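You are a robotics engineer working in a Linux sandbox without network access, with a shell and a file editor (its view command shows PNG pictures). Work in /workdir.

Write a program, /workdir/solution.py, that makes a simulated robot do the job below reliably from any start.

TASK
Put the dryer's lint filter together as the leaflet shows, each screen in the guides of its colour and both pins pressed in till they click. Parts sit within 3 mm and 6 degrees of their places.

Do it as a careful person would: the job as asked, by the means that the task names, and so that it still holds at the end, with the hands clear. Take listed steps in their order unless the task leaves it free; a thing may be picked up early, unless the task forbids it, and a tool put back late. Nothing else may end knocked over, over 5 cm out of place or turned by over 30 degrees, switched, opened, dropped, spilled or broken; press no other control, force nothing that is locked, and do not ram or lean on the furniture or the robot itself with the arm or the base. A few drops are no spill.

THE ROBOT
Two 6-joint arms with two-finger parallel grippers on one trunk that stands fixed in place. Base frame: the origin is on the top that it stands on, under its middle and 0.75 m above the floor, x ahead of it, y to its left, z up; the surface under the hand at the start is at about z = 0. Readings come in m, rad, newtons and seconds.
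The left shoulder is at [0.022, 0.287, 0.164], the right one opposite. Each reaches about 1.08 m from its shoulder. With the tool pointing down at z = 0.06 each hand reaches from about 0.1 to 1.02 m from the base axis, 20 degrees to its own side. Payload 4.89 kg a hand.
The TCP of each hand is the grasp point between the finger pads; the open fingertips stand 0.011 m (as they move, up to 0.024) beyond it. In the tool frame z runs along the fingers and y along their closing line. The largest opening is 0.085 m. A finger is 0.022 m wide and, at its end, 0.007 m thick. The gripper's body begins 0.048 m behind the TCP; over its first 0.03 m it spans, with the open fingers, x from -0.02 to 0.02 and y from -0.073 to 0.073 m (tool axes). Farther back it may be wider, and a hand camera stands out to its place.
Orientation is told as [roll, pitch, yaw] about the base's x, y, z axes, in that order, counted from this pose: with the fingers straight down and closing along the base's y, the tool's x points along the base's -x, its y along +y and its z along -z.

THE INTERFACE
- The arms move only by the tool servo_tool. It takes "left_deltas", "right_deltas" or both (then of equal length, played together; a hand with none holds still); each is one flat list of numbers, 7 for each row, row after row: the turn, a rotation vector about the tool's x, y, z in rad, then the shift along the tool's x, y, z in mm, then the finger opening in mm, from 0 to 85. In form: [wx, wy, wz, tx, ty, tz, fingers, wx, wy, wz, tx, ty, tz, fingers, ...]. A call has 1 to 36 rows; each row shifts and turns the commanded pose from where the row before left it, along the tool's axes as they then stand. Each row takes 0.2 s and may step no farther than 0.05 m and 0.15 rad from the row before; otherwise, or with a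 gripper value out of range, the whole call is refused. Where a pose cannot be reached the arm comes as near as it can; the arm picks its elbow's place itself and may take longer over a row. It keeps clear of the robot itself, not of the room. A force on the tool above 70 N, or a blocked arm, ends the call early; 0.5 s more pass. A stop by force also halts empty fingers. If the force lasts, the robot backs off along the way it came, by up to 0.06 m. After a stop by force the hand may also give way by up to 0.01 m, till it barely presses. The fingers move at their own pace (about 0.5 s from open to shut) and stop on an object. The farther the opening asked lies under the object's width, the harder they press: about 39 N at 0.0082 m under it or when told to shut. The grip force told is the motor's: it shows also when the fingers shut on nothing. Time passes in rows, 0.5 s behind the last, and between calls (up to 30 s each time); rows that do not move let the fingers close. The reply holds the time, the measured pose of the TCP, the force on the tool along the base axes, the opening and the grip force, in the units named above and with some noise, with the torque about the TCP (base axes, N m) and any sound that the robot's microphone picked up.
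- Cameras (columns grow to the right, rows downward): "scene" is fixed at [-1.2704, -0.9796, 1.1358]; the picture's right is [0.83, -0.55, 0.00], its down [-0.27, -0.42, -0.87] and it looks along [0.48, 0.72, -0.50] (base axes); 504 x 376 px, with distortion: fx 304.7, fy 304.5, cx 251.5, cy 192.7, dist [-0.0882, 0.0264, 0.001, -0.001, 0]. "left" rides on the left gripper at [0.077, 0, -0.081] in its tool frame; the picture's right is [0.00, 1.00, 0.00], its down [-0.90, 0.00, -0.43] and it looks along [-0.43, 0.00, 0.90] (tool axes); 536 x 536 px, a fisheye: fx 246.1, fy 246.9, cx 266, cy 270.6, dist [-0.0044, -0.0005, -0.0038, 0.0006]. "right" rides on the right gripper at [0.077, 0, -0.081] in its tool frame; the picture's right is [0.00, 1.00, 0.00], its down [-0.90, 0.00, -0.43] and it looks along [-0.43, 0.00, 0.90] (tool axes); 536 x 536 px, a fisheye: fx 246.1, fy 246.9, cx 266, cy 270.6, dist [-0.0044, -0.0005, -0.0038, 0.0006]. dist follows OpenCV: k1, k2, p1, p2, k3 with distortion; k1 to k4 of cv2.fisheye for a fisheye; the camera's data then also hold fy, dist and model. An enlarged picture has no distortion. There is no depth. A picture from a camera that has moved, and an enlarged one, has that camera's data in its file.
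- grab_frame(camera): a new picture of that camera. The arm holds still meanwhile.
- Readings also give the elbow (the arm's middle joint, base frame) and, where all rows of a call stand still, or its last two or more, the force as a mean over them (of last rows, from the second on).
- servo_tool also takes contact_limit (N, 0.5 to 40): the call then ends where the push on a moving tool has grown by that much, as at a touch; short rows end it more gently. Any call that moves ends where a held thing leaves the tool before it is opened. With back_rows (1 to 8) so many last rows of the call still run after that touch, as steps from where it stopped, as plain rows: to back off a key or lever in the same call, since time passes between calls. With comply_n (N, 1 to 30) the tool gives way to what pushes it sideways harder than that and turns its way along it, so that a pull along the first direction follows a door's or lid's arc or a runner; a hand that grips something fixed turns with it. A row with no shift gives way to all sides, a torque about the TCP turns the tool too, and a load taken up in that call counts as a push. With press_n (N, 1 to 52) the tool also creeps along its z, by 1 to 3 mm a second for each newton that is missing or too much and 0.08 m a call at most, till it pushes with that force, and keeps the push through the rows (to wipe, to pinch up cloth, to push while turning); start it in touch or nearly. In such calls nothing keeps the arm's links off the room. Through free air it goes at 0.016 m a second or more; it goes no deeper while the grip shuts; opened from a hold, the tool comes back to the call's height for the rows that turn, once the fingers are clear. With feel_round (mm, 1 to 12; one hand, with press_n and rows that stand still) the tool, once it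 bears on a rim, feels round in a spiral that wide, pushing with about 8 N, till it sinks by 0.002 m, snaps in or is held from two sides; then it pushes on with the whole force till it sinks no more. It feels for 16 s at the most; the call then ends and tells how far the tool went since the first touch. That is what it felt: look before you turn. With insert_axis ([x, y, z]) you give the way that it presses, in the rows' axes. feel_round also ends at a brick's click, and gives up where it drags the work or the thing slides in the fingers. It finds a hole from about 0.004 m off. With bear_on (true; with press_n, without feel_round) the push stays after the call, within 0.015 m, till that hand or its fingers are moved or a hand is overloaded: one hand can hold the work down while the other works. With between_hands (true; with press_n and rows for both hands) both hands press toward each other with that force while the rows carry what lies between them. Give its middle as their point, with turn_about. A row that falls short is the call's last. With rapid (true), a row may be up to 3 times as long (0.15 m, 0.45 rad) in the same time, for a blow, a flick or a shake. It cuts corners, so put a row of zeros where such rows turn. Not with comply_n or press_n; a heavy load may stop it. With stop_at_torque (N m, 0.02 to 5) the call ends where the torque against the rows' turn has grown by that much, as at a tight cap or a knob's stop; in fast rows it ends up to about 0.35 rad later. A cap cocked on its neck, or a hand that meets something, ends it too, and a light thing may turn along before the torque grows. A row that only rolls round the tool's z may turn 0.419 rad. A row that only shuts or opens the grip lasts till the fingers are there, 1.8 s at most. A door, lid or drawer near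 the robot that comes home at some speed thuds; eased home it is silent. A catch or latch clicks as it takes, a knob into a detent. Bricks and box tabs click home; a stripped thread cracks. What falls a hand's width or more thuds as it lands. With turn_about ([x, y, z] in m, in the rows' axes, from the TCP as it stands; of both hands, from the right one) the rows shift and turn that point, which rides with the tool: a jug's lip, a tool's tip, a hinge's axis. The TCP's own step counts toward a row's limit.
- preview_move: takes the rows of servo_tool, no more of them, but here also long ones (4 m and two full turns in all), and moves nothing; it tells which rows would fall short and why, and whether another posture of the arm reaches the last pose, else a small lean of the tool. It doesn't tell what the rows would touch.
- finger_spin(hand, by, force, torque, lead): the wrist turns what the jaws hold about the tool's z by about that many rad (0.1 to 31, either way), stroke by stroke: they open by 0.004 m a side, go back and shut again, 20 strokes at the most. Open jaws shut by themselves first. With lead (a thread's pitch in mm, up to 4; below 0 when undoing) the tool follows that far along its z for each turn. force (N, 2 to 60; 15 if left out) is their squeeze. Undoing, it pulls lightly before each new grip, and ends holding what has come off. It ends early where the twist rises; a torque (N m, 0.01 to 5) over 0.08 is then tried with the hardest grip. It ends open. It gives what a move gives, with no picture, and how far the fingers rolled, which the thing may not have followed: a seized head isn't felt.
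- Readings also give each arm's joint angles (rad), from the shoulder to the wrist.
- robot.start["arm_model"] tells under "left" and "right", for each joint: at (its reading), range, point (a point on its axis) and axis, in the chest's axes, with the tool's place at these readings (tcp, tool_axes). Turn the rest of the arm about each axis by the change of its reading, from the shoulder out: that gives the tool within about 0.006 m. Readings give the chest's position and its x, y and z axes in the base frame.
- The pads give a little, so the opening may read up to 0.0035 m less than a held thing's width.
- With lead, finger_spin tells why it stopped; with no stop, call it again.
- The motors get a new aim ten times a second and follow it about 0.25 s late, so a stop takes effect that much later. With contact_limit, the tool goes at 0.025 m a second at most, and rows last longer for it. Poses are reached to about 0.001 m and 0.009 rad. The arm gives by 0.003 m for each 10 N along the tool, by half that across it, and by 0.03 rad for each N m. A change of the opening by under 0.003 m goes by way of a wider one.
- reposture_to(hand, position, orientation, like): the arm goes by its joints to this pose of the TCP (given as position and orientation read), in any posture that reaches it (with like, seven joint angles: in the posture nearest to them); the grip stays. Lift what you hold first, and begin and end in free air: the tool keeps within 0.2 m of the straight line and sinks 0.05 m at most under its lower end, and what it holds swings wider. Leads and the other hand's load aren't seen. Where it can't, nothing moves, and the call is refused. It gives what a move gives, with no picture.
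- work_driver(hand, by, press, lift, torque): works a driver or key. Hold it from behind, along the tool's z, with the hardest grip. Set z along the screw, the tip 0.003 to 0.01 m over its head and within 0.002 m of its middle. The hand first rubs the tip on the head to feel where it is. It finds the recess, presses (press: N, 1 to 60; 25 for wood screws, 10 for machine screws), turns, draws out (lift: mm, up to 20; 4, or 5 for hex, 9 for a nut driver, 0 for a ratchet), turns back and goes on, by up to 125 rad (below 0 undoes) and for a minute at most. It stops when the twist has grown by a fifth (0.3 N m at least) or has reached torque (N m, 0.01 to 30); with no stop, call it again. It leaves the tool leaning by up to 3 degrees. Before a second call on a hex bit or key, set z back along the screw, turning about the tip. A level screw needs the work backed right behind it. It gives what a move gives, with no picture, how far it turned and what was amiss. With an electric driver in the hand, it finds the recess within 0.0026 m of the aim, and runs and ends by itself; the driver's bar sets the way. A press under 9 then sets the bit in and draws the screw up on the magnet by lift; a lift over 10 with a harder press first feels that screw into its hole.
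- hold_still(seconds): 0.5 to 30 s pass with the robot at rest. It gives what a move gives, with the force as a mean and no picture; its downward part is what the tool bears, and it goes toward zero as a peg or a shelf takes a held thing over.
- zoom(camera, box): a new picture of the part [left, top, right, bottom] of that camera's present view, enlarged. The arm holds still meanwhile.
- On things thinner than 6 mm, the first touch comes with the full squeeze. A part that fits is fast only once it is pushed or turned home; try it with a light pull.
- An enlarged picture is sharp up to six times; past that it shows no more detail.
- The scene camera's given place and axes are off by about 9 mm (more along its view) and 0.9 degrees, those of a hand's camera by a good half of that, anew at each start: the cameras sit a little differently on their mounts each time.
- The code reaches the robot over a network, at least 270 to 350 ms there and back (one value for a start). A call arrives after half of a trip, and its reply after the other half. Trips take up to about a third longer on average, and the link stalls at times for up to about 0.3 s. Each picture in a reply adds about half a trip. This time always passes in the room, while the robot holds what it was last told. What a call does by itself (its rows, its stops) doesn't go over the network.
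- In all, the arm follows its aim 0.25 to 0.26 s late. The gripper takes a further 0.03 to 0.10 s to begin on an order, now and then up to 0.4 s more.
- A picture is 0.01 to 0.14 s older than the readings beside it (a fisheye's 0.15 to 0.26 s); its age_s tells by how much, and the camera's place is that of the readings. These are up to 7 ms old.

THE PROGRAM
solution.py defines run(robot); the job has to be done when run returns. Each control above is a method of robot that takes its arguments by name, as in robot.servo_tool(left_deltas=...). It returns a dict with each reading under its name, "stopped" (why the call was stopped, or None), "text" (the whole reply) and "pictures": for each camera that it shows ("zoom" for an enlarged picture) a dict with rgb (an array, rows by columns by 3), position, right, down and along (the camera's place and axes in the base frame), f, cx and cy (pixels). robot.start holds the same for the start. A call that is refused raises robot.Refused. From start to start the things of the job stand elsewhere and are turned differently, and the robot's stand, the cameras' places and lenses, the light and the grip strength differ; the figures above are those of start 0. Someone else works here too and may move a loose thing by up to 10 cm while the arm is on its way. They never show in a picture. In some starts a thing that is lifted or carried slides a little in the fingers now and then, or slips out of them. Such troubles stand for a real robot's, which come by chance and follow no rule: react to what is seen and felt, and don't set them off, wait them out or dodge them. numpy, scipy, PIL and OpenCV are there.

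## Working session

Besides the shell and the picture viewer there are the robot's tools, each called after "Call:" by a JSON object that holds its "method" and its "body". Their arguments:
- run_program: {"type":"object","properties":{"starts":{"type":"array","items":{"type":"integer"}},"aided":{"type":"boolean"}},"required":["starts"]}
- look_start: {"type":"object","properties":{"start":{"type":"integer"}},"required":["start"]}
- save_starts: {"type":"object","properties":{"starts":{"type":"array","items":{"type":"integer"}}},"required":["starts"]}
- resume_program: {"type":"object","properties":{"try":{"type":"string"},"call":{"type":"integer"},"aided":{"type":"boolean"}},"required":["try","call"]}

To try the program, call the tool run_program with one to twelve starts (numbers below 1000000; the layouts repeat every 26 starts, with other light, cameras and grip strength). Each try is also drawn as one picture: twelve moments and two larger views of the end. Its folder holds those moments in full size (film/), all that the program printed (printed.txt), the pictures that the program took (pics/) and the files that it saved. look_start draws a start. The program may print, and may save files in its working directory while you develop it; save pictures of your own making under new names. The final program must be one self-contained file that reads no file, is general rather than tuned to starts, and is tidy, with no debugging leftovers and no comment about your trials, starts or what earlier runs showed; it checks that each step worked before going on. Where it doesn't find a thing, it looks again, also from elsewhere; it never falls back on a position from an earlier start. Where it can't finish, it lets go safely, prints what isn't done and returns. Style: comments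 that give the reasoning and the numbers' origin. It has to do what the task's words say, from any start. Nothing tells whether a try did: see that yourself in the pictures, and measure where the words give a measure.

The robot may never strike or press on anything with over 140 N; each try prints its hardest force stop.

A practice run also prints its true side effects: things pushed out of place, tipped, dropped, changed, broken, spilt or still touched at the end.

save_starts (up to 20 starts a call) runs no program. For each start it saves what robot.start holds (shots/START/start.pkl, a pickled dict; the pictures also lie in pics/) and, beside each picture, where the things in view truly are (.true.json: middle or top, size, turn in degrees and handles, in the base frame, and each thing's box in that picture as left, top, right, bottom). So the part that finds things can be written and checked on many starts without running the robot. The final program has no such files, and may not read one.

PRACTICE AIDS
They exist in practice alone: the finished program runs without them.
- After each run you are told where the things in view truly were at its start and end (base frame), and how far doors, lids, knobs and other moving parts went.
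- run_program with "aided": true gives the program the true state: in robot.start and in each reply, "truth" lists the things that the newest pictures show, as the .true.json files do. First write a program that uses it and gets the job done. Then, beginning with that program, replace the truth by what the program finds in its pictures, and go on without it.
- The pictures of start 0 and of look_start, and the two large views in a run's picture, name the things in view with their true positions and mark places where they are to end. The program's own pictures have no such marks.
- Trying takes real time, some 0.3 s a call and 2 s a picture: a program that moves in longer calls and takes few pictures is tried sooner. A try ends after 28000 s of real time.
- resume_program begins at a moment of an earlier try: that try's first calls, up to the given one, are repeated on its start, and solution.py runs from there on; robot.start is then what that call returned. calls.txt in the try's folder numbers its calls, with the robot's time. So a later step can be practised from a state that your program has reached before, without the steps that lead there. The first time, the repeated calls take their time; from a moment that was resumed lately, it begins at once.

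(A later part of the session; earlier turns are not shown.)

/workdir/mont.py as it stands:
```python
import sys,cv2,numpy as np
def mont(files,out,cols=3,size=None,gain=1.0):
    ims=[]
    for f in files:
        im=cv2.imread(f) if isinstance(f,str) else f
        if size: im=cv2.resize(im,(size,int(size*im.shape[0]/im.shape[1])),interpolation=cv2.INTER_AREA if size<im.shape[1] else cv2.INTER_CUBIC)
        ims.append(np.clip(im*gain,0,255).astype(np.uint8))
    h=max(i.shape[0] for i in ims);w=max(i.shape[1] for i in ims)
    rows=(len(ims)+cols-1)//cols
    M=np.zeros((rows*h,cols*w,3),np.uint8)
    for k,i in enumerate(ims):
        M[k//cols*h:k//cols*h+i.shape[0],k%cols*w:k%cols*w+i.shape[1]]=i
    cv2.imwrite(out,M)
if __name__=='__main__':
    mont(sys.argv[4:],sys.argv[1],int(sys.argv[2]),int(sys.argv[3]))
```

View /workdir/v/a.png

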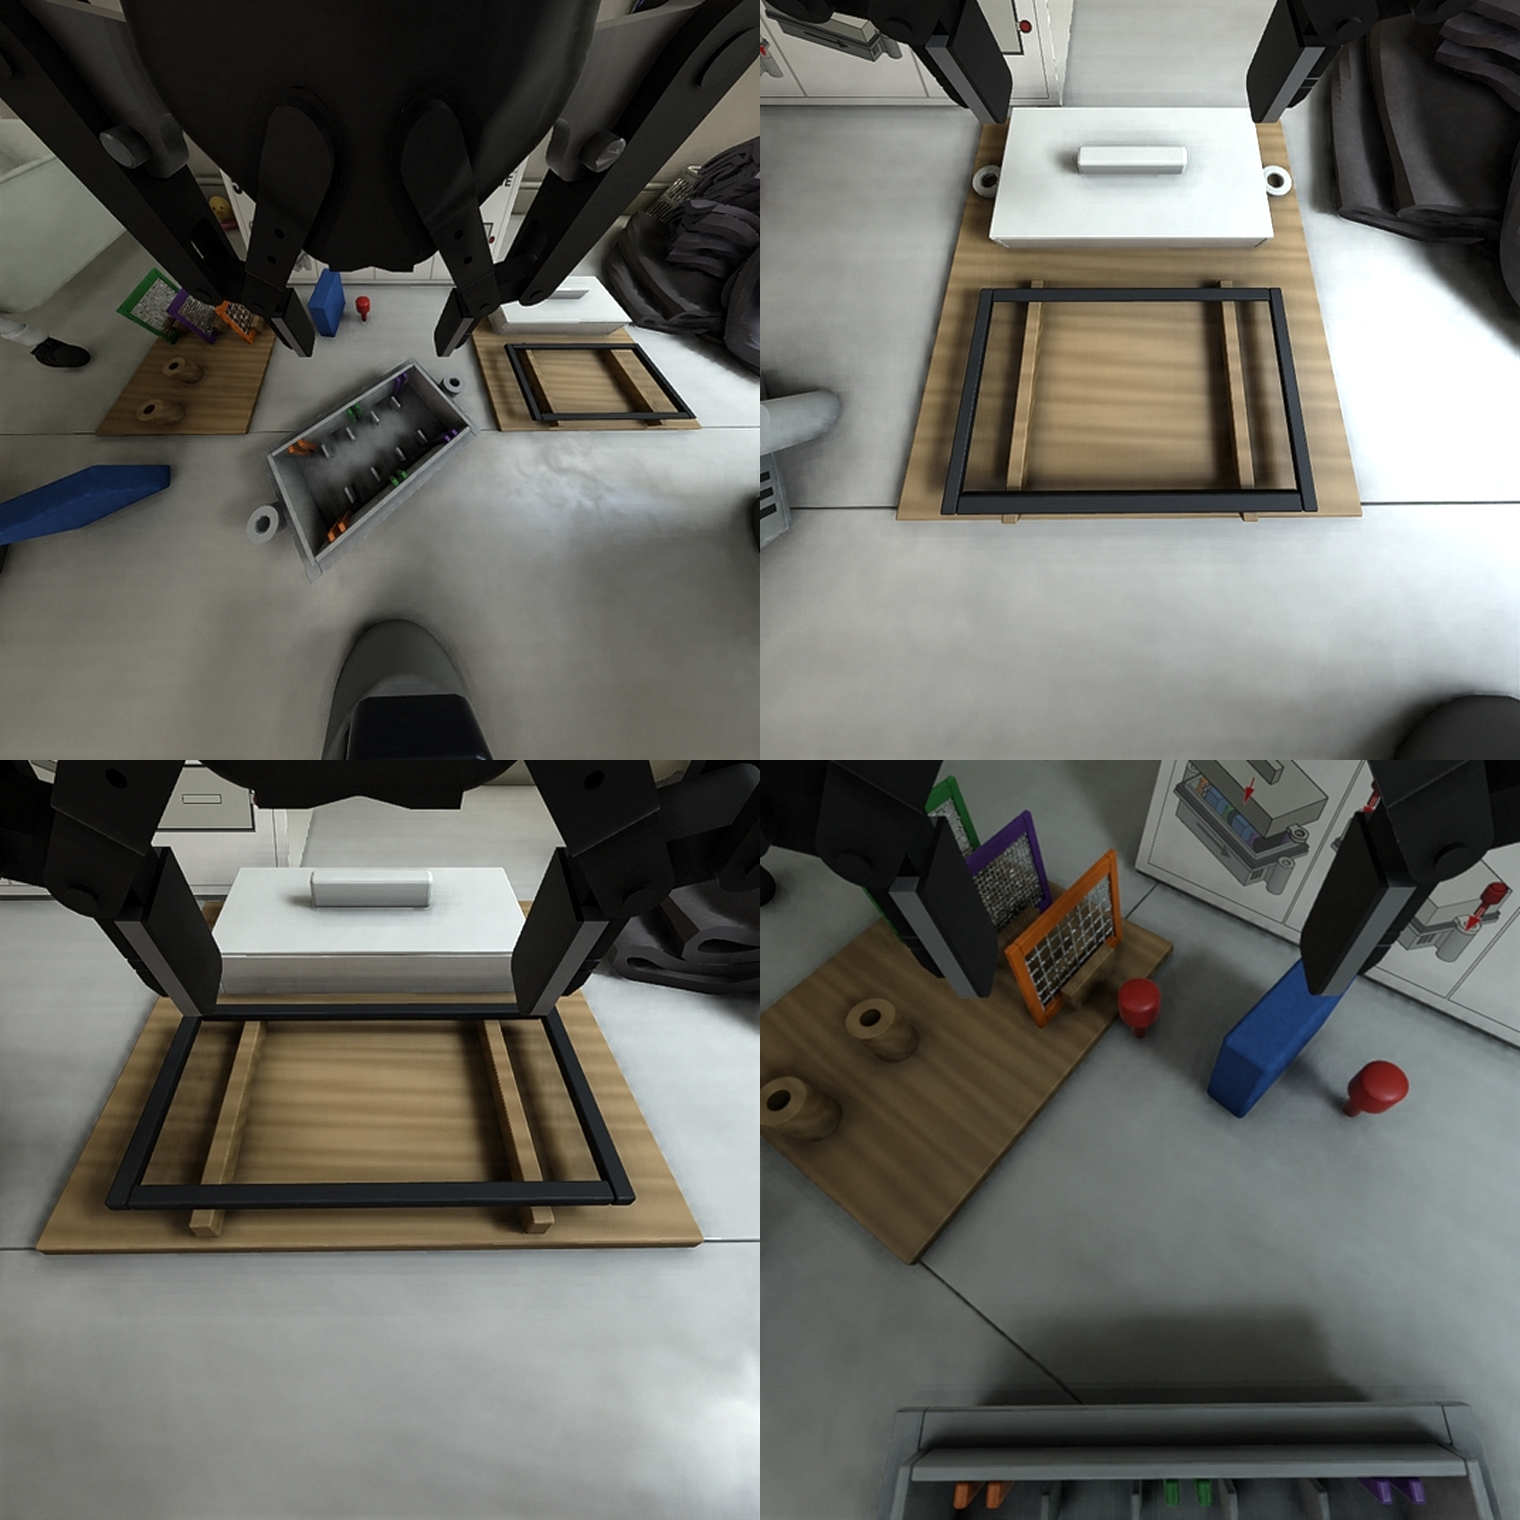

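View /workdir/runs/003_start0/film.png

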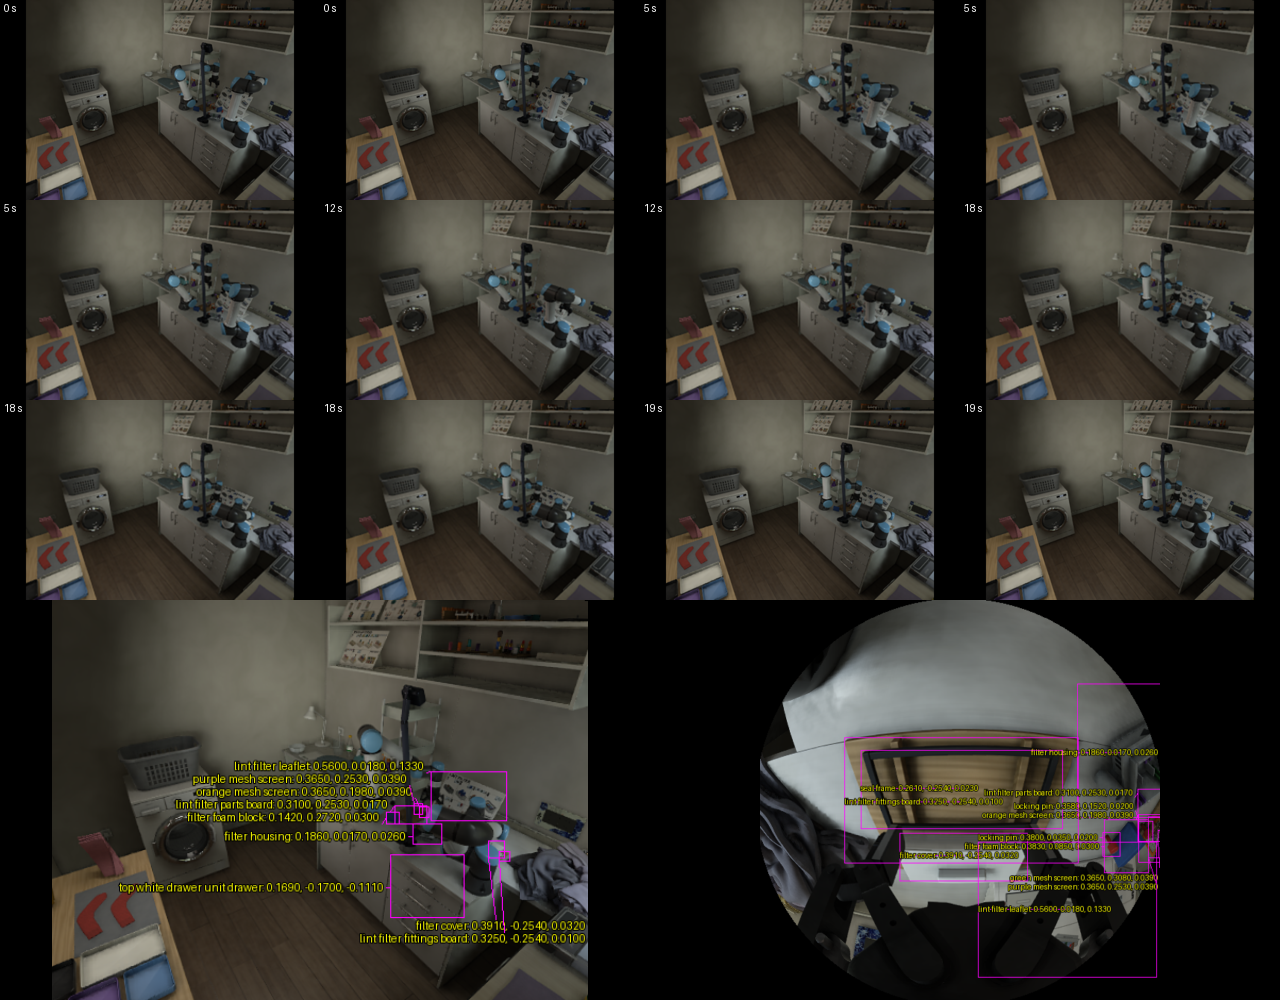

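```bash
cd /workdir; cat > t1.py <<'E'
import pickle,numpy as np
from scipy.spatial.transform import Rotation as Rot
np.set_printoptions(precision=4,suppress=True,linewidth=200)
R0=np.diag([-1.,1,-1])
for s in (0,1,2,3,9,19,24,25):
    st=pickle.load(open(f'shots/{s}/start.pkl','rb'))
    for h in ('right',):
        R=Rot.from_euler('xyz',st[h+'_orientation']).as_matrix()@R0;p=st['pictures'][h]
        print(s,R.T@(p['position']-st[h+'_position']),R.T@p['along'],p['f'],p['fy'],p['cx'],p['cy'],p['dist'],p['rgb'].shape,st['left_joint angles'])
r=pickle.load(open('runs/003_start0/hz.pkl','rb'));print(r.keys());print(str(r.get('truth'))[:600])
E
python3 t1.py; python3 mont.py v/a.png 3 504 shots/{2,3,6,9,19,24}/pics/000_scene.png;python3 -c "
import cv2,numpy as np
i=cv2.imread('v/a.png');cv2.imwrite('v/a.png',(255*(i/255)**0.6).astype(np.uint8))"
```

```text
0 [ 0.0766  0.0003 -0.0816] [-0.4306 -0.0009  0.9025] 246.1 246.9 266.0 270.6 [-0.0044 -0.0005 -0.0038  0.0006] (536, 536, 3) [0.276, -0.417, 0.0, 1.927, 1.511, 1.571, 0.276]
1 [ 0.0771  0.     -0.0817] [-0.4307  0.0001  0.9025] 246.1 246.9 266.0 270.6 [-0.0044 -0.0005 -0.0038  0.0006] (536, 536, 3) [0.033, -0.674, 0.0, 1.995, 1.321, 1.571, 0.033]
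2 [ 0.0772 -0.0005 -0.0818] [-0.431   0.0019  0.9024] 246.1 246.9 266.0 270.6 [-0.0044 -0.0005 -0.0038  0.0006] (536, 536, 3) [0.335, -0.342, 0.0, 1.827, 1.485, 1.571, 0.335]
3 [ 0.0769  0.0003 -0.0822] [-0.431   0.0007  0.9024] 246.1 246.9 266.0 270.6 [-0.0044 -0.0005 -0.0038  0.0006] (536, 536, 3) [-0.878, 0.002, 0.0, 1.761, 1.763, 1.571, -0.878]
9 [ 0.0774 -0.     -0.0818] [-0.4304 -0.0014  0.9027] 246.1 246.9 266.0 270.6 [-0.0044 -0.0005 -0.0038  0.0006] (536, 536, 3) [-0.878, 0.002, 0.0, 1.761, 1.763, 1.571, -0.878]
19 [ 0.0767  0.     -0.0819] [-0.4313  0.0008  0.9022] 246.1 246.9 266.0 270.6 [-0.0044 -0.0005 -0.0038  0.0006] (536, 536, 3) [-0.129, -0.522, 0.0, 1.911, 1.389, 1.571, -0.129]
24 [ 0.0772 -0.0002 -0.0821] [-0.4305  0.0011  0.9026] 246.1 246.9 266.0 270.6 [-0.0044 -0.0005 -0.0038  0.0006] (536, 536, 3) [-0.358, 0.14, 0.0, 1.613, 1.752, 1.571, -0.358]
25 [ 0.077  -0.0001 -0.0818] [-0.4313  0.0001  0.9023] 246.1 246.9 266.0 270.6 [-0.0044 -0.0005 -0.0038  0.0006] (536, 536, 3) [-0.161, -0.567, 0.0, 2.182, 1.614, 1.571, -0.161]
dict_keys(['stopped', 'text', '0.51 times; it has an f, cx and cy of its own', 'truth', 'pictures'])
[{'name': 'filter housing', 'centre': [0.186, 0.017, 0.026], 'size': [0.236, 0.108, 0.052], 'yaw': -55.0, 'tilt': 0, 'foot_top_z': [0.0, 0.052]}, {'name': 'orange mesh screen', 'centre': [0.365, 0.198, 0.039], 'size': [0.004, 0.078, 0.062], 'yaw': -90.0, 'tilt': 0, 'foot_top_z': [0.008, 0.07]}, {'name': 'green mesh screen', 'centre': [0.365, 0.308, 0.039], 'size': [0.004, 0.078, 0.062], 'yaw': -90.0, 'tilt': 0, 'foot_top_z': [0.008, 0.07]}, {'name': 'purple mesh screen', 'centre': [0.365, 0.253, 0.039], 'size': [0.004, 0.078, 0.062], 'yaw': -90.0, 'tilt': 0, 'foot_top_z': [0.008, 0.07]}, {'nam
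```

View /workdir/v/a.png

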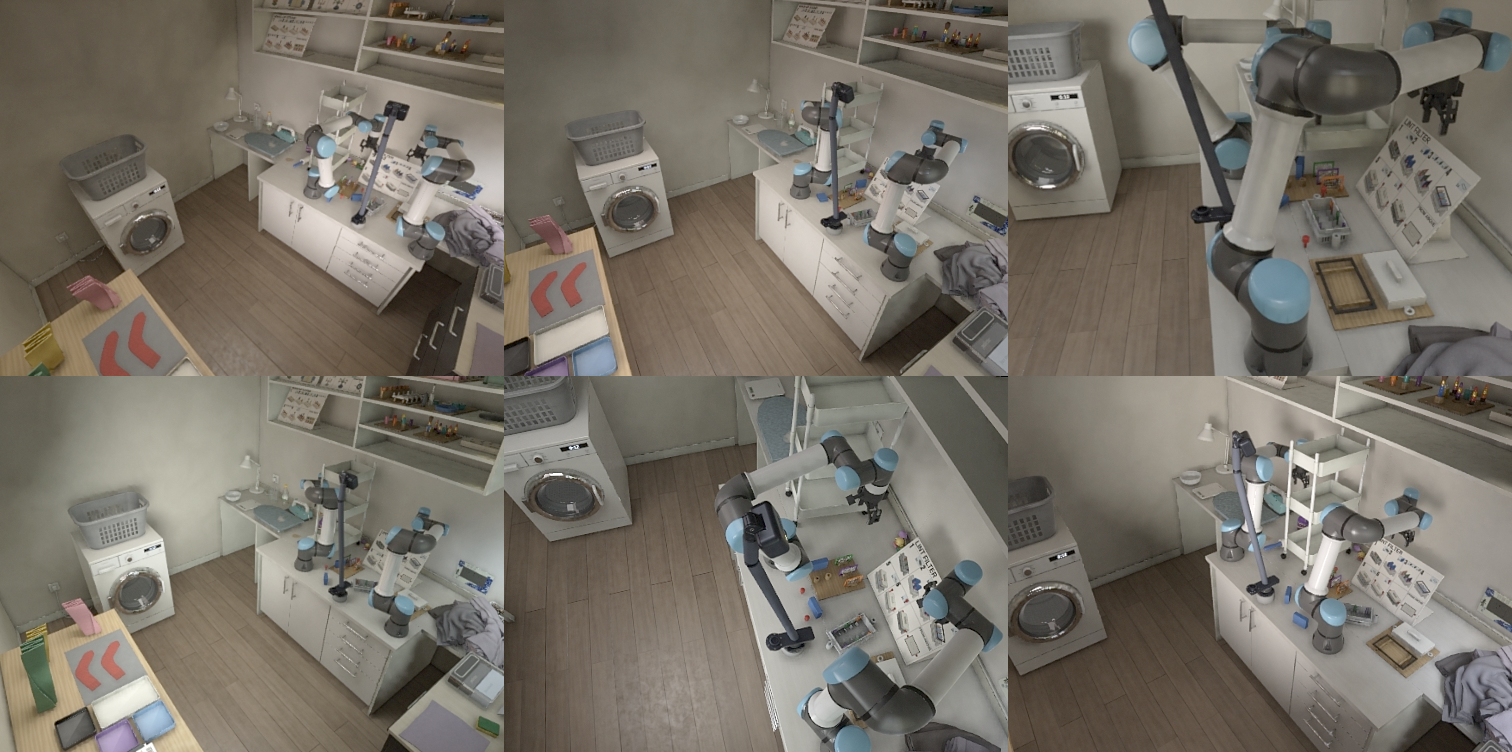

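```bash
cd /workdir; mkdir -p src; cat > src/e_base.py <<'E'
import numpy as np, pickle, cv2
from scipy.spatial.transform import Rotation as Rot
np.set_printoptions(precision=4,suppress=True,linewidth=200)
R0=np.diag([-1.,1,-1])
def ori(r,p,y): return Rot.from_euler('xyz',[r,p,y]).as_matrix()@R0
CAMP=np.array([0.077,0,-0.0818]); CAMR=np.array([[0,1,0],[-.9025,0,-.4307],[-.4307,0,.9025]]).T
class B:
    def __init__(s,robot): s.r=robot; s.last=robot.start; s.grip={'left':85,'right':85}; s.n=0; s.cam=robot.start['pictures']['right']
    def pose(s,h='right'): return np.array(s.last[h+'_position']),ori(*s.last[h+'_orientation'])
    def path(s,h,wps,step=0.04,still=2,**kw):
        p0,Rc=s.pose(h); rows=[]
        for p,R in wps:
            p=np.array(p,float)
            w=Rot.from_matrix(Rc.T@R).as_rotvec()
            n=int(max(1,np.ceil(np.linalg.norm(p-p0)/step),np.ceil(np.linalg.norm(w)/0.14)))
            for i in range(n):
                rows.append(list(w/n)+list(Rc.T@(p-p0)/n*1000)+[s.grip[h]])
                Rc=Rc@Rot.from_rotvec(w/n).as_matrix()
            p0=p
        rows+=[[0]*6+[s.grip[h]]]*still
        for i in range(0,len(rows),36):
            s.last=s.r.servo_tool(**{h+'_deltas':[float(x) for r in rows[i:i+36] for x in r]},**kw)
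            if s.last['stopped']: break
        p1,R1=s.pose(h)
        print('move',h,p,'err',(p1-p).round(4),Rot.from_matrix(R1@R.T).as_rotvec().round(4),s.last['stopped'],s.last['time_s'],s.last[h+'_joint angles'],s.extra())
        return s.last
    def extra(s): return [l for l in s.last['text'].split('\n') if not l.startswith(('left','right','chest','time_s'))]
    def move(s,p,R,h='right',**kw): return s.path(h,[(p,R)],**kw)
    def save(s,r,name):
        r=dict(r); r['read']={k:v for k,v in s.last.items() if k not in('pictures','truth')}
        pickle.dump(r,open(name+'.pkl','wb'))
    def zoomon(s,pts,name):
        p,R=s.pose(); c=((np.array(pts)-p)@R-CAMP)@CAMR; n=c[:,:2]/c[:,2:]
        lo,hi=n.min(0),n.max(0); m=(lo+hi)/2; h=(hi-lo).max()/2; lo,hi=m-h,m+h
        def fish(x,y):
            r=np.hypot(x,y); t=np.arctan(r)/r; return x*t*s.cam['f']+s.cam['cx'],y*t*s.cam['fy']+s.cam['cy']
        far=np.maximum(abs(lo),abs(hi))
        box=[fish(lo[0],far[1])[0],fish(far[0],lo[1])[1],fish(hi[0],far[1])[0],fish(far[0],hi[1])[1]]
        r=s.r.zoom(camera='right',box=[float(np.clip(b,0,535)) for b in box]); s.save(r,name)
    def park(s):
        p,R=s.pose('left'); base=np.array([.06,.42,0]); d=p-base; a=np.arctan2(d[1],d[0]); j0=s.last['left_joint angles'][0]
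        rad=0.27; z=0.42
        end=(-2.75 if a<-0.15 else 2.75)-np.arcsin(.127/rad)
        wps=[(base+[rad*np.cos(t),rad*np.sin(t),z],Rot.from_rotvec([0,0,t-a]).as_matrix()@R) for t in np.linspace(a,end,int(abs(end-a)/0.13)+2)]
        s.path('left',wps)
def boxpts(c,size,yaw=0):
    R=Rot.from_euler('z',yaw,degrees=True).as_matrix()
    return np.array([c+R@(np.array(size)*[i,j,k]/2) for i in(-1,1) for j in(-1,1) for k in(-1,1)])
E
cat > src/e1.py <<'E'
def run(robot):
    b=B(robot)
    b.park()
    T={t['name']:t for t in robot.start['truth']}
    H=T['filter housing']; c=np.array(H['centre']); yaw=np.radians(H['yaw'])
    b.move([0.36,-0.05,0.3],ori(0,0,0))
    for k in range(3): 
        b.last=robot.servo_tool(right_deltas=[0,0,0,0,0,0,85]); print(b.pose()[0],b.last['right_orientation'])
    for d in (0.3,0.3,0.3,-0.3,-0.3,-0.3,1,-1):
        b.last=robot.servo_tool(right_deltas=[0,0,0,d,d,d,85]); print(d,b.pose()[0],b.last['right_orientation'])
    print(robot.preview_move(right_deltas=[0,0,0,300,-230,200,85, 0,0,3,0,0,0,85,0,0,3,0,0,0,85]))
    print(robot.preview_move(right_deltas=[0,0,0,30,-23,20,85]))
    for i,(dy,pitch,off,z) in enumerate([(0,0,0.05,.14),(1.57,0,0.06,.14),(3.14,0,0.05,.14),(3.9,0,0.02,.12),(1.57,-0.6,-0.02,.13),(0.5,-0.3,0,0.13),(-0.6,0,0.03,0.15)]):
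        y=yaw+dy
        p=c+[off*np.cos(y),off*np.sin(y),0]; p[2]=z
        b.move(p,ori(0,pitch,y))
        b.zoomon(boxpts(c,H['size'],H['yaw']),f'h{i}')
        if i in (1,4,5):
            for j,x in enumerate((-.07,0,.07)):
                b.zoomon(boxpts(c+[x*np.cos(yaw),x*np.sin(yaw),0],[.09,.09,.05],H['yaw']),f'h{i}_{j}')
    b.move([0.2,-0.0,0.12],ori(0,0,1.57))
    b.save(robot.grab_frame(camera='right'),'g85')
    b.save(robot.zoom(camera='right',box=[120,230,410,480]),'g85z')
    for g in (40,0):
        b.grip['right']=g; b.move([0.2,-0.0,0.12],ori(0,0,1.57),still=5); print(b.last['right_opening'])
        b.save(robot.zoom(camera='right',box=[166,270,366,470]),f'g{g}z')
    b.save(robot.grab_frame(camera='scene'),'scene')
E
cat src/e_base.py src/e1.py > solution.py
```

```text
(no output)
```

Call:
{"method": "run_program", "body": {"starts": [6], "aided": true}}

```text
start 6: the program ran to its end; ended at 60 s after 46 calls; force stops 0; side effects: none; picture: runs/004_start6/film.png
truly, at the start (base frame, m): filter housing middle [0.29, 0.018, 0.026], turned -90.0 degrees; orange mesh screen middle [0.365, 0.198, 0.039], turned -90.0 degrees; green mesh screen middle [0.365, 0.308, 0.039], turned -90.0 degrees; purple mesh screen middle [0.365, 0.253, 0.039], turned -90.0 degrees; filter foam block middle [0.284, 0.335, 0.038], turned -20.0 degrees; filter foam block middle [0.161, 0.175, 0.016], turned 34.0 degrees; seal frame middle [0.261, -0.254, 0.023], turned -90.0 degrees; filter cover middle [0.391, -0.254, 0.032], turned -90.0 degrees; locking pin middle [0.326, 0.17, 0.028], turned -77.0 degrees; locking pin middle [0.205, -0.071, 0.02], turned 72.0 degrees; lint filter leaflet middle [0.56, 0.018, 0.133], turned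 -90.0 degrees; lint filter parts board middle [0.31, 0.253, 0.017], turned -90.0 degrees; trolley castor middle [0.307, 0.433, 0.028], turned to 0.0 degrees (shut 0.0, open 360.0); trolley wheel middle [0.302, 0.433, 0.015], turned to 0.0 degrees (shut 0.0, open 360.0); cream trolley middle [0.488, 0.525, 0.382], turned -90.0 degrees; toy panda middle [0.69, 0.285, 0.05], turned -90.0 degrees
truly, at the end (base frame, m): filter housing middle [0.351, 0.008, 0.026], turned -92.0 degrees; orange mesh screen middle [0.365, 0.198, 0.039], turned -90.0 degrees; green mesh screen middle [0.365, 0.308, 0.039], turned -90.0 degrees; purple mesh screen middle [0.365, 0.253, 0.039], turned -90.0 degrees; filter foam block middle [0.284, 0.335, 0.038], turned -20.0 degrees; filter foam block middle [0.161, 0.175, 0.016], turned 34.0 degrees; seal frame middle [0.261, -0.254, 0.023], turned -90.0 degrees; filter cover middle [0.391, -0.254, 0.032], turned -90.0 degrees; locking pin middle [0.326, 0.17, 0.028], turned -77.0 degrees; locking pin middle [0.205, -0.071, 0.02], turned 72.0 degrees; lint filter leaflet middle [0.56, 0.018, 0.133], turned -90.0 degrees; lint filter fittings board middle [0.325, -0.254, 0.01], turned -90.0 degrees; lint filter parts board middle [0.31, 0.253, 0.017], turned -90.0 degrees
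truly, parts that move: trolley castor turns from 0 (shut) to 360 (open) degrees: 0 at the start, 0 to 0 on the way, -0 at the end; trolley wheel turns from 0 (shut) to 360 (open) degrees: 0 at the start, -0.8 to 0 on the way, -0.8 at the end; top white drawer unit drawer slides from 0 (shut) to 475 (open) mm: 0 at the start, 0 to 0 on the way, 0 at the end
61, -0.254, 0.023], 'size': [0.185, 0.105, 0.006], 'yaw': -90.0, 'tilt': 0, 'foot_top_z': [0.02, 0.026]}, {'name': 'filter cover', 'centre': [0.391, -0.254, 0.032], 'size': [0.236, 0.098, 0.047], 'yaw': -90.0, 'tilt': 0, 'foot_top_z': [0.008, 0.055]}, {'name': 'locking pin', 'centre': [0.326, 0.17, 0.028], 'size': [0.021, 0.021, 0.04], 'yaw': -77.0, 'tilt': 0, 'foot_top_z': [0.008, 0.048]}, {'name': 'locking pin', 'centre': [0.205, -0.071, 0.02], 'size': [0.021, 0.021, 0.04], 'yaw': 72.0, 'tilt': 0, 'foot_top_z': [0.0, 0.04]}, {'name': 'lint filter leaflet', 'centre': [0.56, 0.018, 0.133], 'size': [0.42, 0.193, 0.265], 'yaw': -90.0, 'tilt': 0, 'foot_top_z': [0.0, 0.265]}, {'name': 'lint filter fittings board', 'centre': [0.325, -0.254, 0.01], 'size': [0.246, 0.25, 0.02], 'yaw': -90.0, 'tilt': 0, 'foot_top_z': [0.0, 0.02]}, {'name': 'lint filter parts board', 'centre': [0.31, 0.253, 0.017], 'size': [0.17, 0.22, 0.034], 'yaw': -90.0, 'tilt': 0, 'foot_top_z': [0.0, 0.034]}], 'pictures': {}}
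move right [ 0.29  -0.032  0.14 ] err [ 0.      0.0004 -0.0006] [ 0.003   0.002  -0.0002] None 24.6 [0.731, -0.005, 0.0, 2.135, 2.131, 1.566, 2.302] []
move right [0.35  0.018 0.14 ] err [-0.0001 -0.0003 -0.0003] [-0.005  -0.002  -0.0012] None 28.8 [0.73, 0.169, 0.0, 1.937, 2.105, 1.576, 0.733] []
move right [0.2901 0.068  0.14  ] err [ 0.0001 -0.0006  0.001 ] [0.002  0.002  0.0038] None 34.5 [0.878, 0.197, 0.0, 1.901, 2.1, 1.567, -0.696] []
move right [0.2762 0.0325 0.12  ] err [-0.      0.0009 -0.0003] [ 0.0028 -0.0001 -0.0012] None 37.5 [0.855, 0.145, 0.0, 2.032, 2.18, 1.569, -1.471] []
move right [0.27  0.018 0.13 ] err [ 0.0006 -0.0001  0.    ] [0.     0.     0.0028] None 42.7 [1.096, 0.138, 0.0, 2.246, 2.69, 2.096, 1.012] []
move right [0.29  0.018 0.13 ] err [-0.0001 -0.001   0.0002] [-0.0023  0.0042 -0.0017] None 47.7 [0.944, 0.208, 0.0, 1.913, 1.984, 1.84, 2.035] []
move right [ 0.2731 -0.0068  0.15  ] err [-0.0001  0.0008  0.    ] [ 0.003  -0.0045 -0.0012] None 52.8 [0.805, 0.014, 0.0, 2.084, 2.105, 1.571, 2.976] []
move right [ 0.2  -0.    0.12] err [ 0.0707 -0.0063  0.0285] [-0.0046 -0.0053  2.4582] None 54.4 [0.808, 0.012, 0.0, 2.091, 2.108, 1.573, 3.061] []
move right [ 0.2  -0.    0.12] err [ 0.0713 -0.0072  0.0284] [-0.0046 -0.0053  2.4602] None 56.9 [0.805, 0.012, 0.0, 2.091, 2.108, 1.573, 3.058] []
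0.0407
move right [ 0.2  -0.    0.12] err [ 0.0714 -0.0072  0.0284] [ 0.0061 -0.0022  2.4512] None 58.5 [0.801, 0.012, 0.0, 2.089, 2.101, 1.566, 3.063] []
0.0
```

```bash
cd /workdir; cut -c1-700 runs/004_start6/printed.txt | head -14; python3 -c "
import pickle,glob
from mont import mont
fs=sorted(glob.glob('runs/004_start6/h*.pkl'))
R=[pickle.load(open(f,'rb')) for f in fs]
for f,r in zip(fs,R): print(f,r['pictures']['zoom']['f'],[t['centre'] for t in r['truth'] if t['name']=='filter housing'])
mont([r['pictures']['zoom']['rgb'][::-1,::-1,::-1] for r in R],'v/a.png',4,380,1.4)
"
```

```text
move left [-0.2087  0.4464  0.42  ] err [0.0019 0.0008 0.0005] [0.     0.     0.0021] None 6.2 [2.721, -0.578, 0.0, 1.777, 1.197, 1.571, 0.108] []
move right [ 0.36 -0.05  0.3 ] err [ 0.0001 -0.0001  0.0004] [ 0.    -0.002  0.   ] None 8.6 [0.604, -0.077, 0.0, 1.763, 1.688, 1.571, 0.604] []
[ 0.3603 -0.0501  0.3004] [0.0, 0.0, 0.0]
[ 0.3602 -0.0501  0.3004] [0.0, 0.0, 0.0]
[ 0.3602 -0.0501  0.3004] [0.0, 0.0, 0.0]
0.3 [ 0.3593 -0.0491  0.3003] [0.0, 0.0, 0.0]
0.3 [ 0.3597 -0.0494  0.2992] [0.0, 0.0, 0.0]
0.3 [ 0.3588 -0.0493  0.2993] [0.0, -0.002, 0.0]
-0.3 [ 0.3588 -0.0493  0.2992] [0.0, 0.0, 0.0]
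-0.3 [ 0.3596 -0.0493  0.2993] [0.0, 0.0, 0.0]
-0.3 [ 0.3594 -0.0503  0.3004] [0.0, -0.002, 0.0]
1 [ 0.3587 -0.0492  0.299 ] [0.0, 0.0, 0.0]
-1 [ 0.3594 -0.0502  0.3004] [0.0, -0.002, 0.0]
{'stopped': None, 'text': "right hand would fall short: row 1, 2, 3 (row 1: the arm would meet the robot's body; short by 0.082 m and 0.0 rad; no clear posture reaches the last pose from here; it does with the tool turned by [-0.506, -0.14, 0.0] rad about the base axes)", 'right hand would fall short': "row 1, 2, 3 (row 1: the arm would meet the robot's body; short by 0.082 m and 0.0 rad; no clear posture reaches the last pose from here; it does with the tool turned by [-0.506, -0.14, 0.0] rad about the base axes)", 'truth': [{'name': 'filter housing', 'centre': [0.29, 0.018, 0.026], 'size': [0.236, 0.108, 0.052], 'yaw': -90.0, 'tilt': 0, 'foot_top_z': [0.0, 0.052]}, {'name': 'orange mesh sc
runs/004_start6/h0.pkl 323.1 [[0.29, 0.018, 0.026]]
runs/004_start6/h1.pkl 305.4 [[0.29, 0.018, 0.026]]
runs/004_start6/h1_0.pkl 736.7 [[0.29, 0.018, 0.026]]
runs/004_start6/h1_1.pkl 836.6 [[0.29, 0.018, 0.026]]
runs/004_start6/h1_2.pkl 745.5 [[0.29, 0.018, 0.026]]
runs/004_start6/h2.pkl 324.9 [[0.29, 0.018, 0.026]]
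runs/004_start6/h3.pkl 327.9 [[0.351, 0.008, 0.026]]
runs/004_start6/h4.pkl 258.1 [[0.351, 0.008, 0.026]]
runs/004_start6/h4_0.pkl 640.9 [[0.351, 0.008, 0.026]]
runs/004_start6/h4_1.pkl 739.5 [[0.351, 0.008, 0.026]]
runs/004_start6/h4_2.pkl 640.9 [[0.351, 0.008, 0.026]]
runs/004_start6/h5.pkl 295.1 [[0.351, 0.008, 0.026]]
runs/004_start6/h5_0.pkl 418.5 [[0.351, 0.008, 0.026]]
runs/004_start6/h5_1.pkl 716.7 [[0.351, 0.008, 0.026]]
runs/004_start6/h5_2.pkl 931.8 [[0.351, 0.008, 0.026]]
runs/004_start6/h6.pkl 354.8 [[0.351, 0.008, 0.026]]
```

View /workdir/v/a.png

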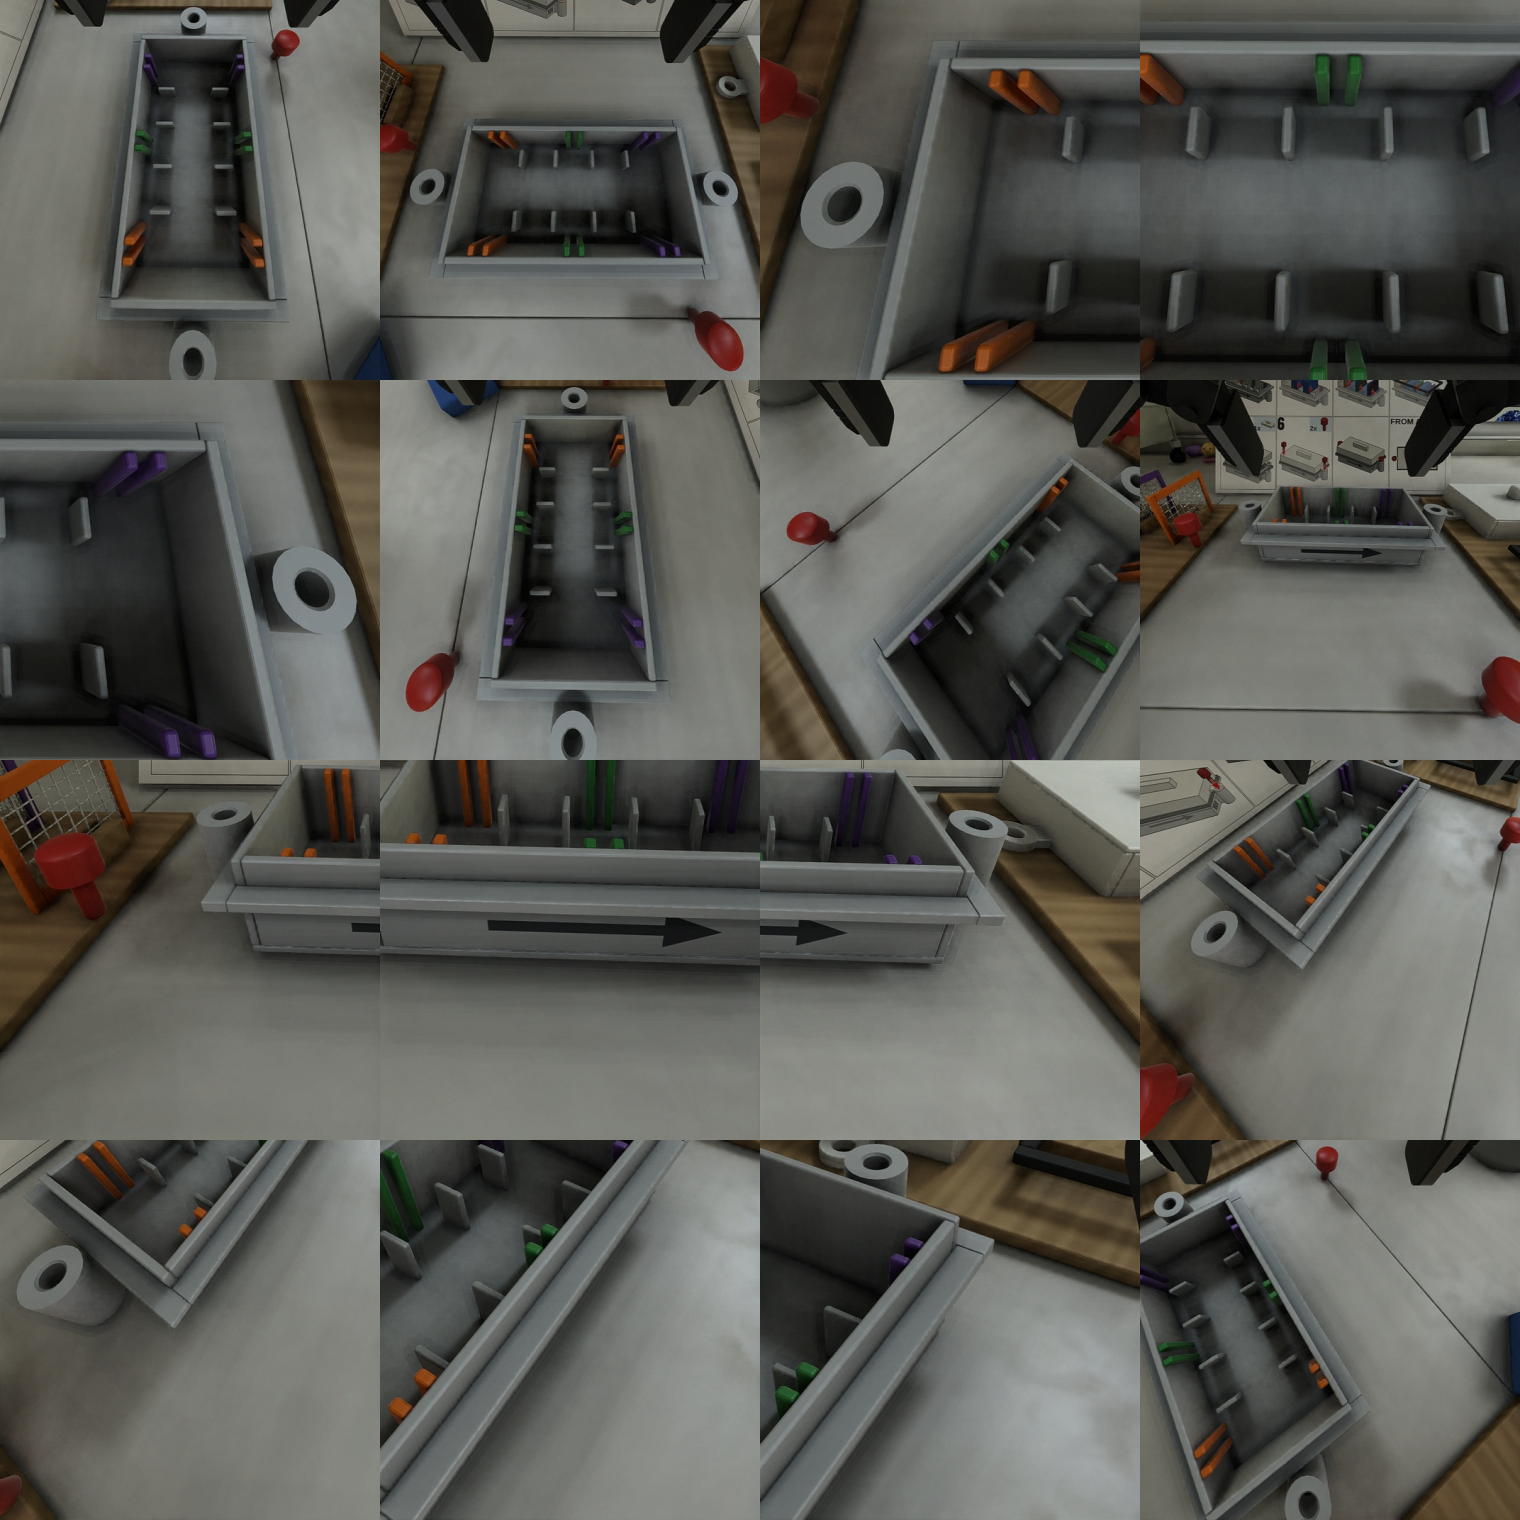

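```bash
cd /workdir; cat > t2.py <<'E'
import pickle,glob,sys
sys.path.insert(0,'src')
from e_base import *
for f in sorted(glob.glob('runs/004_start6/[hg]*.pkl')):
    r=pickle.load(open(f,'rb'));st=r['read'];p=list(r['pictures'].values())[0]
    R=ori(*st['right_orientation']);C=np.array([p['right'],p['down'],p['along']]).T
    print(f[-9:],R.T@(p['position']-st['right_position']),Rot.from_matrix(R.T@C@CAMR.T).as_rotvec(),p['position'],p['age_s'])
def rect(f,c,yaw,z,ppm=5000,w=.26,h=.13):
    p=pickle.load(open(f,'rb'))['pictures']['zoom']
    x,y=np.meshgrid(np.arange(-w/2,w/2,1/ppm),-np.arange(-h/2,h/2,1/ppm))
    P=np.stack([x,y,0*x+z],-1)@Rot.from_euler('z',yaw,degrees=True).as_matrix().T+[c[0],c[1],0]
    q=(P-p['position'])@np.array([p['right'],p['down'],p['along']]).T
    im=cv2.remap(p['rgb'][...,::-1],(q[...,0]/q[...,2]*p['f']+p['cx']).astype('f4'),(q[...,1]/q[...,2]*p['f']+p['cy']).astype('f4'),cv2.INTER_CUBIC)
    return np.clip(im*1.6,0,255).astype('u1')
cv2.imwrite('v/a.png',np.vstack([rect(f'runs/004_start6/{n}.pkl',[.29,.018],-90,.052) for n in('h1','h0')]))
E
python3 t2.py
```

```text
6/g0z.pkl [ 0.0777 -0.     -0.0815] [-0.0003  0.002  -0.0002] [0.3212 0.0524 0.2299] 0.214
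/g40z.pkl [ 0.0778 -0.0001 -0.0816] [-0.0008  0.0012  0.0002] [0.3199 0.053  0.2304] 0.214
6/g85.pkl [ 0.0779 -0.0006 -0.0817] [-0.0006  0.0018 -0.0017] [0.3191 0.0542 0.2306] 0.228
/g85z.pkl [ 0.0779 -0.0006 -0.0817] [-0.0006  0.0017 -0.0019] [0.3191 0.0542 0.2306] 0.219
t6/h0.pkl [ 0.0774  0.     -0.0818] [-0.0014  0.0017 -0.0008] [0.2902 0.0456 0.2214] 0.226
t6/h1.pkl [ 0.0773  0.0003 -0.0818] [ 0.001  -0.0012  0.0008] [0.2724 0.0186 0.2213] 0.211
/h1_0.pkl [ 0.0773  0.0003 -0.0818] [ 0.001  -0.0012  0.0009] [0.2724 0.0186 0.2213] 0.209
/h1_1.pkl [ 0.0773  0.0003 -0.0818] [ 0.001  -0.0012  0.0009] [0.2724 0.0186 0.2213] 0.207
/h1_2.pkl [ 0.0773  0.0003 -0.0818] [ 0.001  -0.0012  0.0009] [0.2724 0.0186 0.2213] 0.231
t6/h2.pkl [ 0.0771  0.0002 -0.0815] [0.0009 0.0007 0.0004] [ 0.2903 -0.0099  0.2223] 0.232
t6/h3.pkl [ 0.0772 -0.0002 -0.0815] [0.0012 0.0021 0.0005] [ 0.3293 -0.0228  0.201 ] 0.232
t6/h4.pkl [ 0.0775  0.     -0.0812] [ 0.0001 -0.0012 -0.0003] [0.1608 0.0177 0.1533] 0.215
/h4_0.pkl [ 0.0775  0.     -0.0812] [ 0.     -0.0012 -0.0004] [0.1608 0.0177 0.1533] 0.226
/h4_1.pkl [ 0.0775  0.     -0.0812] [ 0.     -0.0012 -0.0005] [0.1608 0.0177 0.1533] 0.224
/h4_2.pkl [ 0.0775  0.     -0.0812] [ 0.     -0.0012 -0.0005] [0.1608 0.0177 0.1533] 0.202
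t6/h5.pkl [ 0.0777  0.0002 -0.0815] [-0.0017 -0.0008  0.0001] [0.2433 0.1036 0.1851] 0.222
/h5_0.pkl [ 0.0777  0.0002 -0.0815] [-0.0019 -0.0008  0.    ] [0.2433 0.1036 0.1851] 0.223
/h5_1.pkl [ 0.0777  0.0002 -0.0815] [-0.0017 -0.0009  0.0001] [0.2433 0.1036 0.1851] 0.211
/h5_2.pkl [ 0.0777  0.0002 -0.0815] [-0.0018 -0.0008  0.    ] [0.2433 0.1036 0.1851] 0.212
t6/h6.pkl [ 0.078  -0.0002 -0.0814] [-0.0011  0.0019 -0.0015] [0.3166 0.0582 0.2318] 0.219
```

View /workdir/v/a.png

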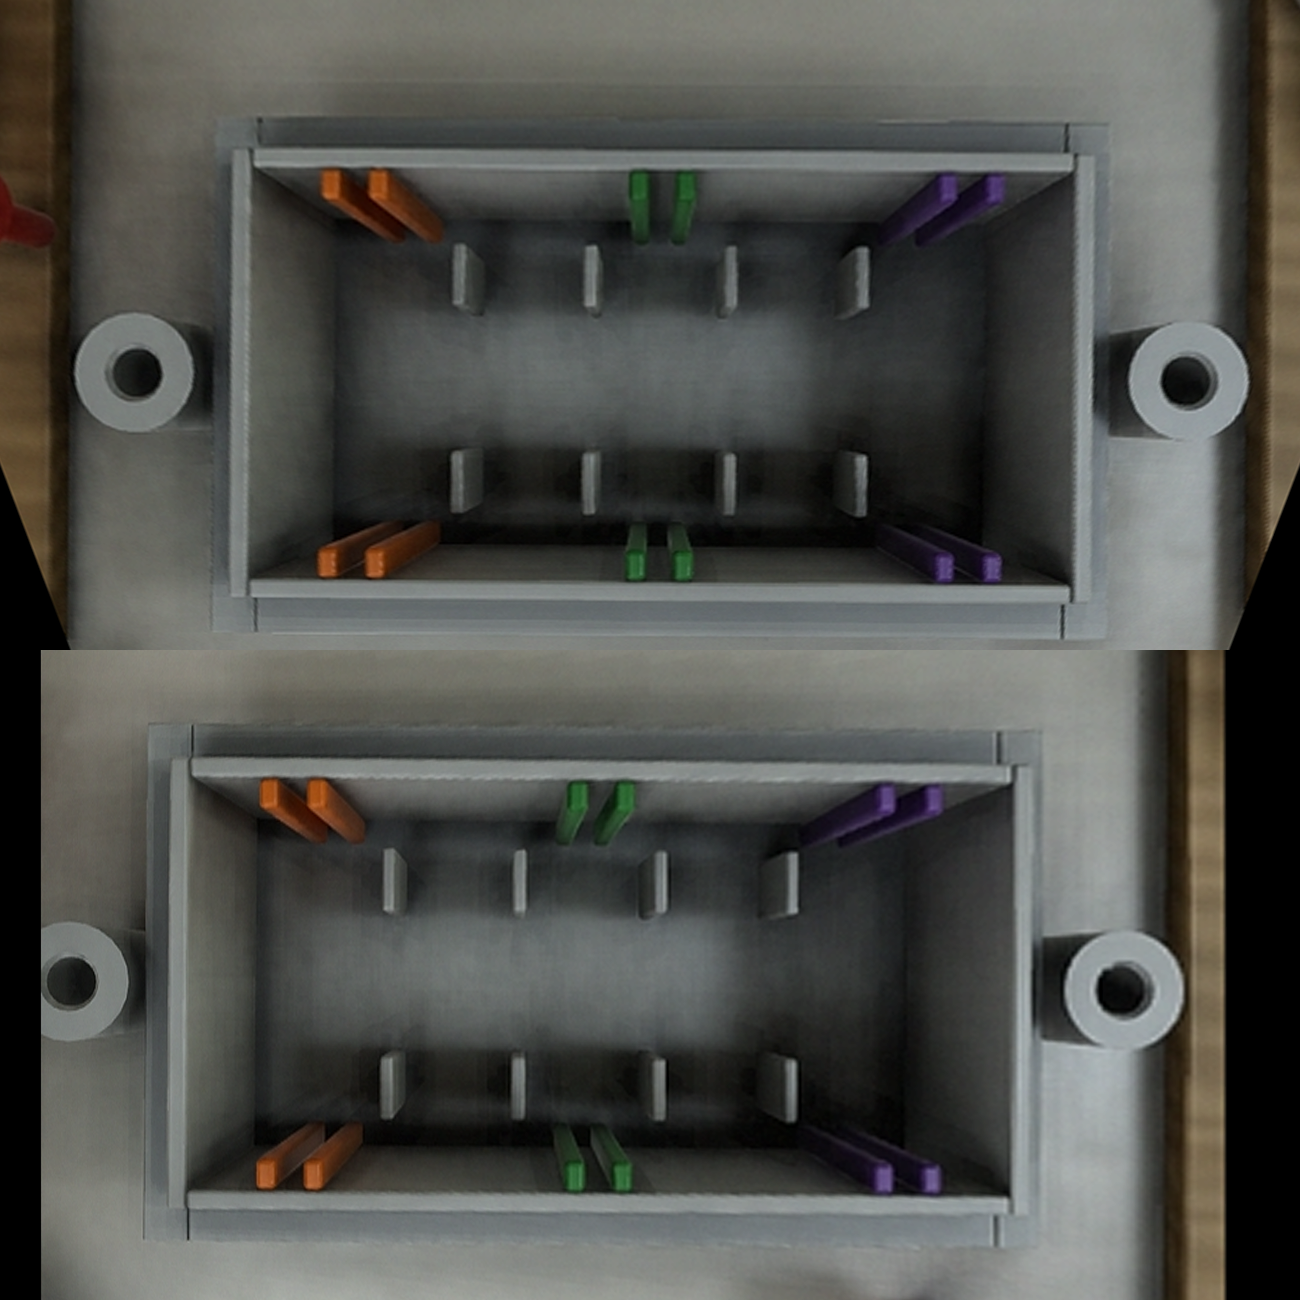

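```bash
cd /workdir; python3 -c "
import pickle,glob,numpy as np
from mont import mont
R=[list(pickle.load(open(f'runs/004_start6/{n}.pkl','rb'))['pictures'].values())[0] for n in ('g85z','g0z')]
print([(r['f'],r['cx'],r['cy']) for r in R])
mont([(255*(r['rgb'][:,:,::-1]/255)**.55).astype('u1') for r in R],'v/a.png',2,804,1.0)
"
```

```text
[(274.2, 270.6, 100.3), (464.2, 267.8, 2.2)]
```

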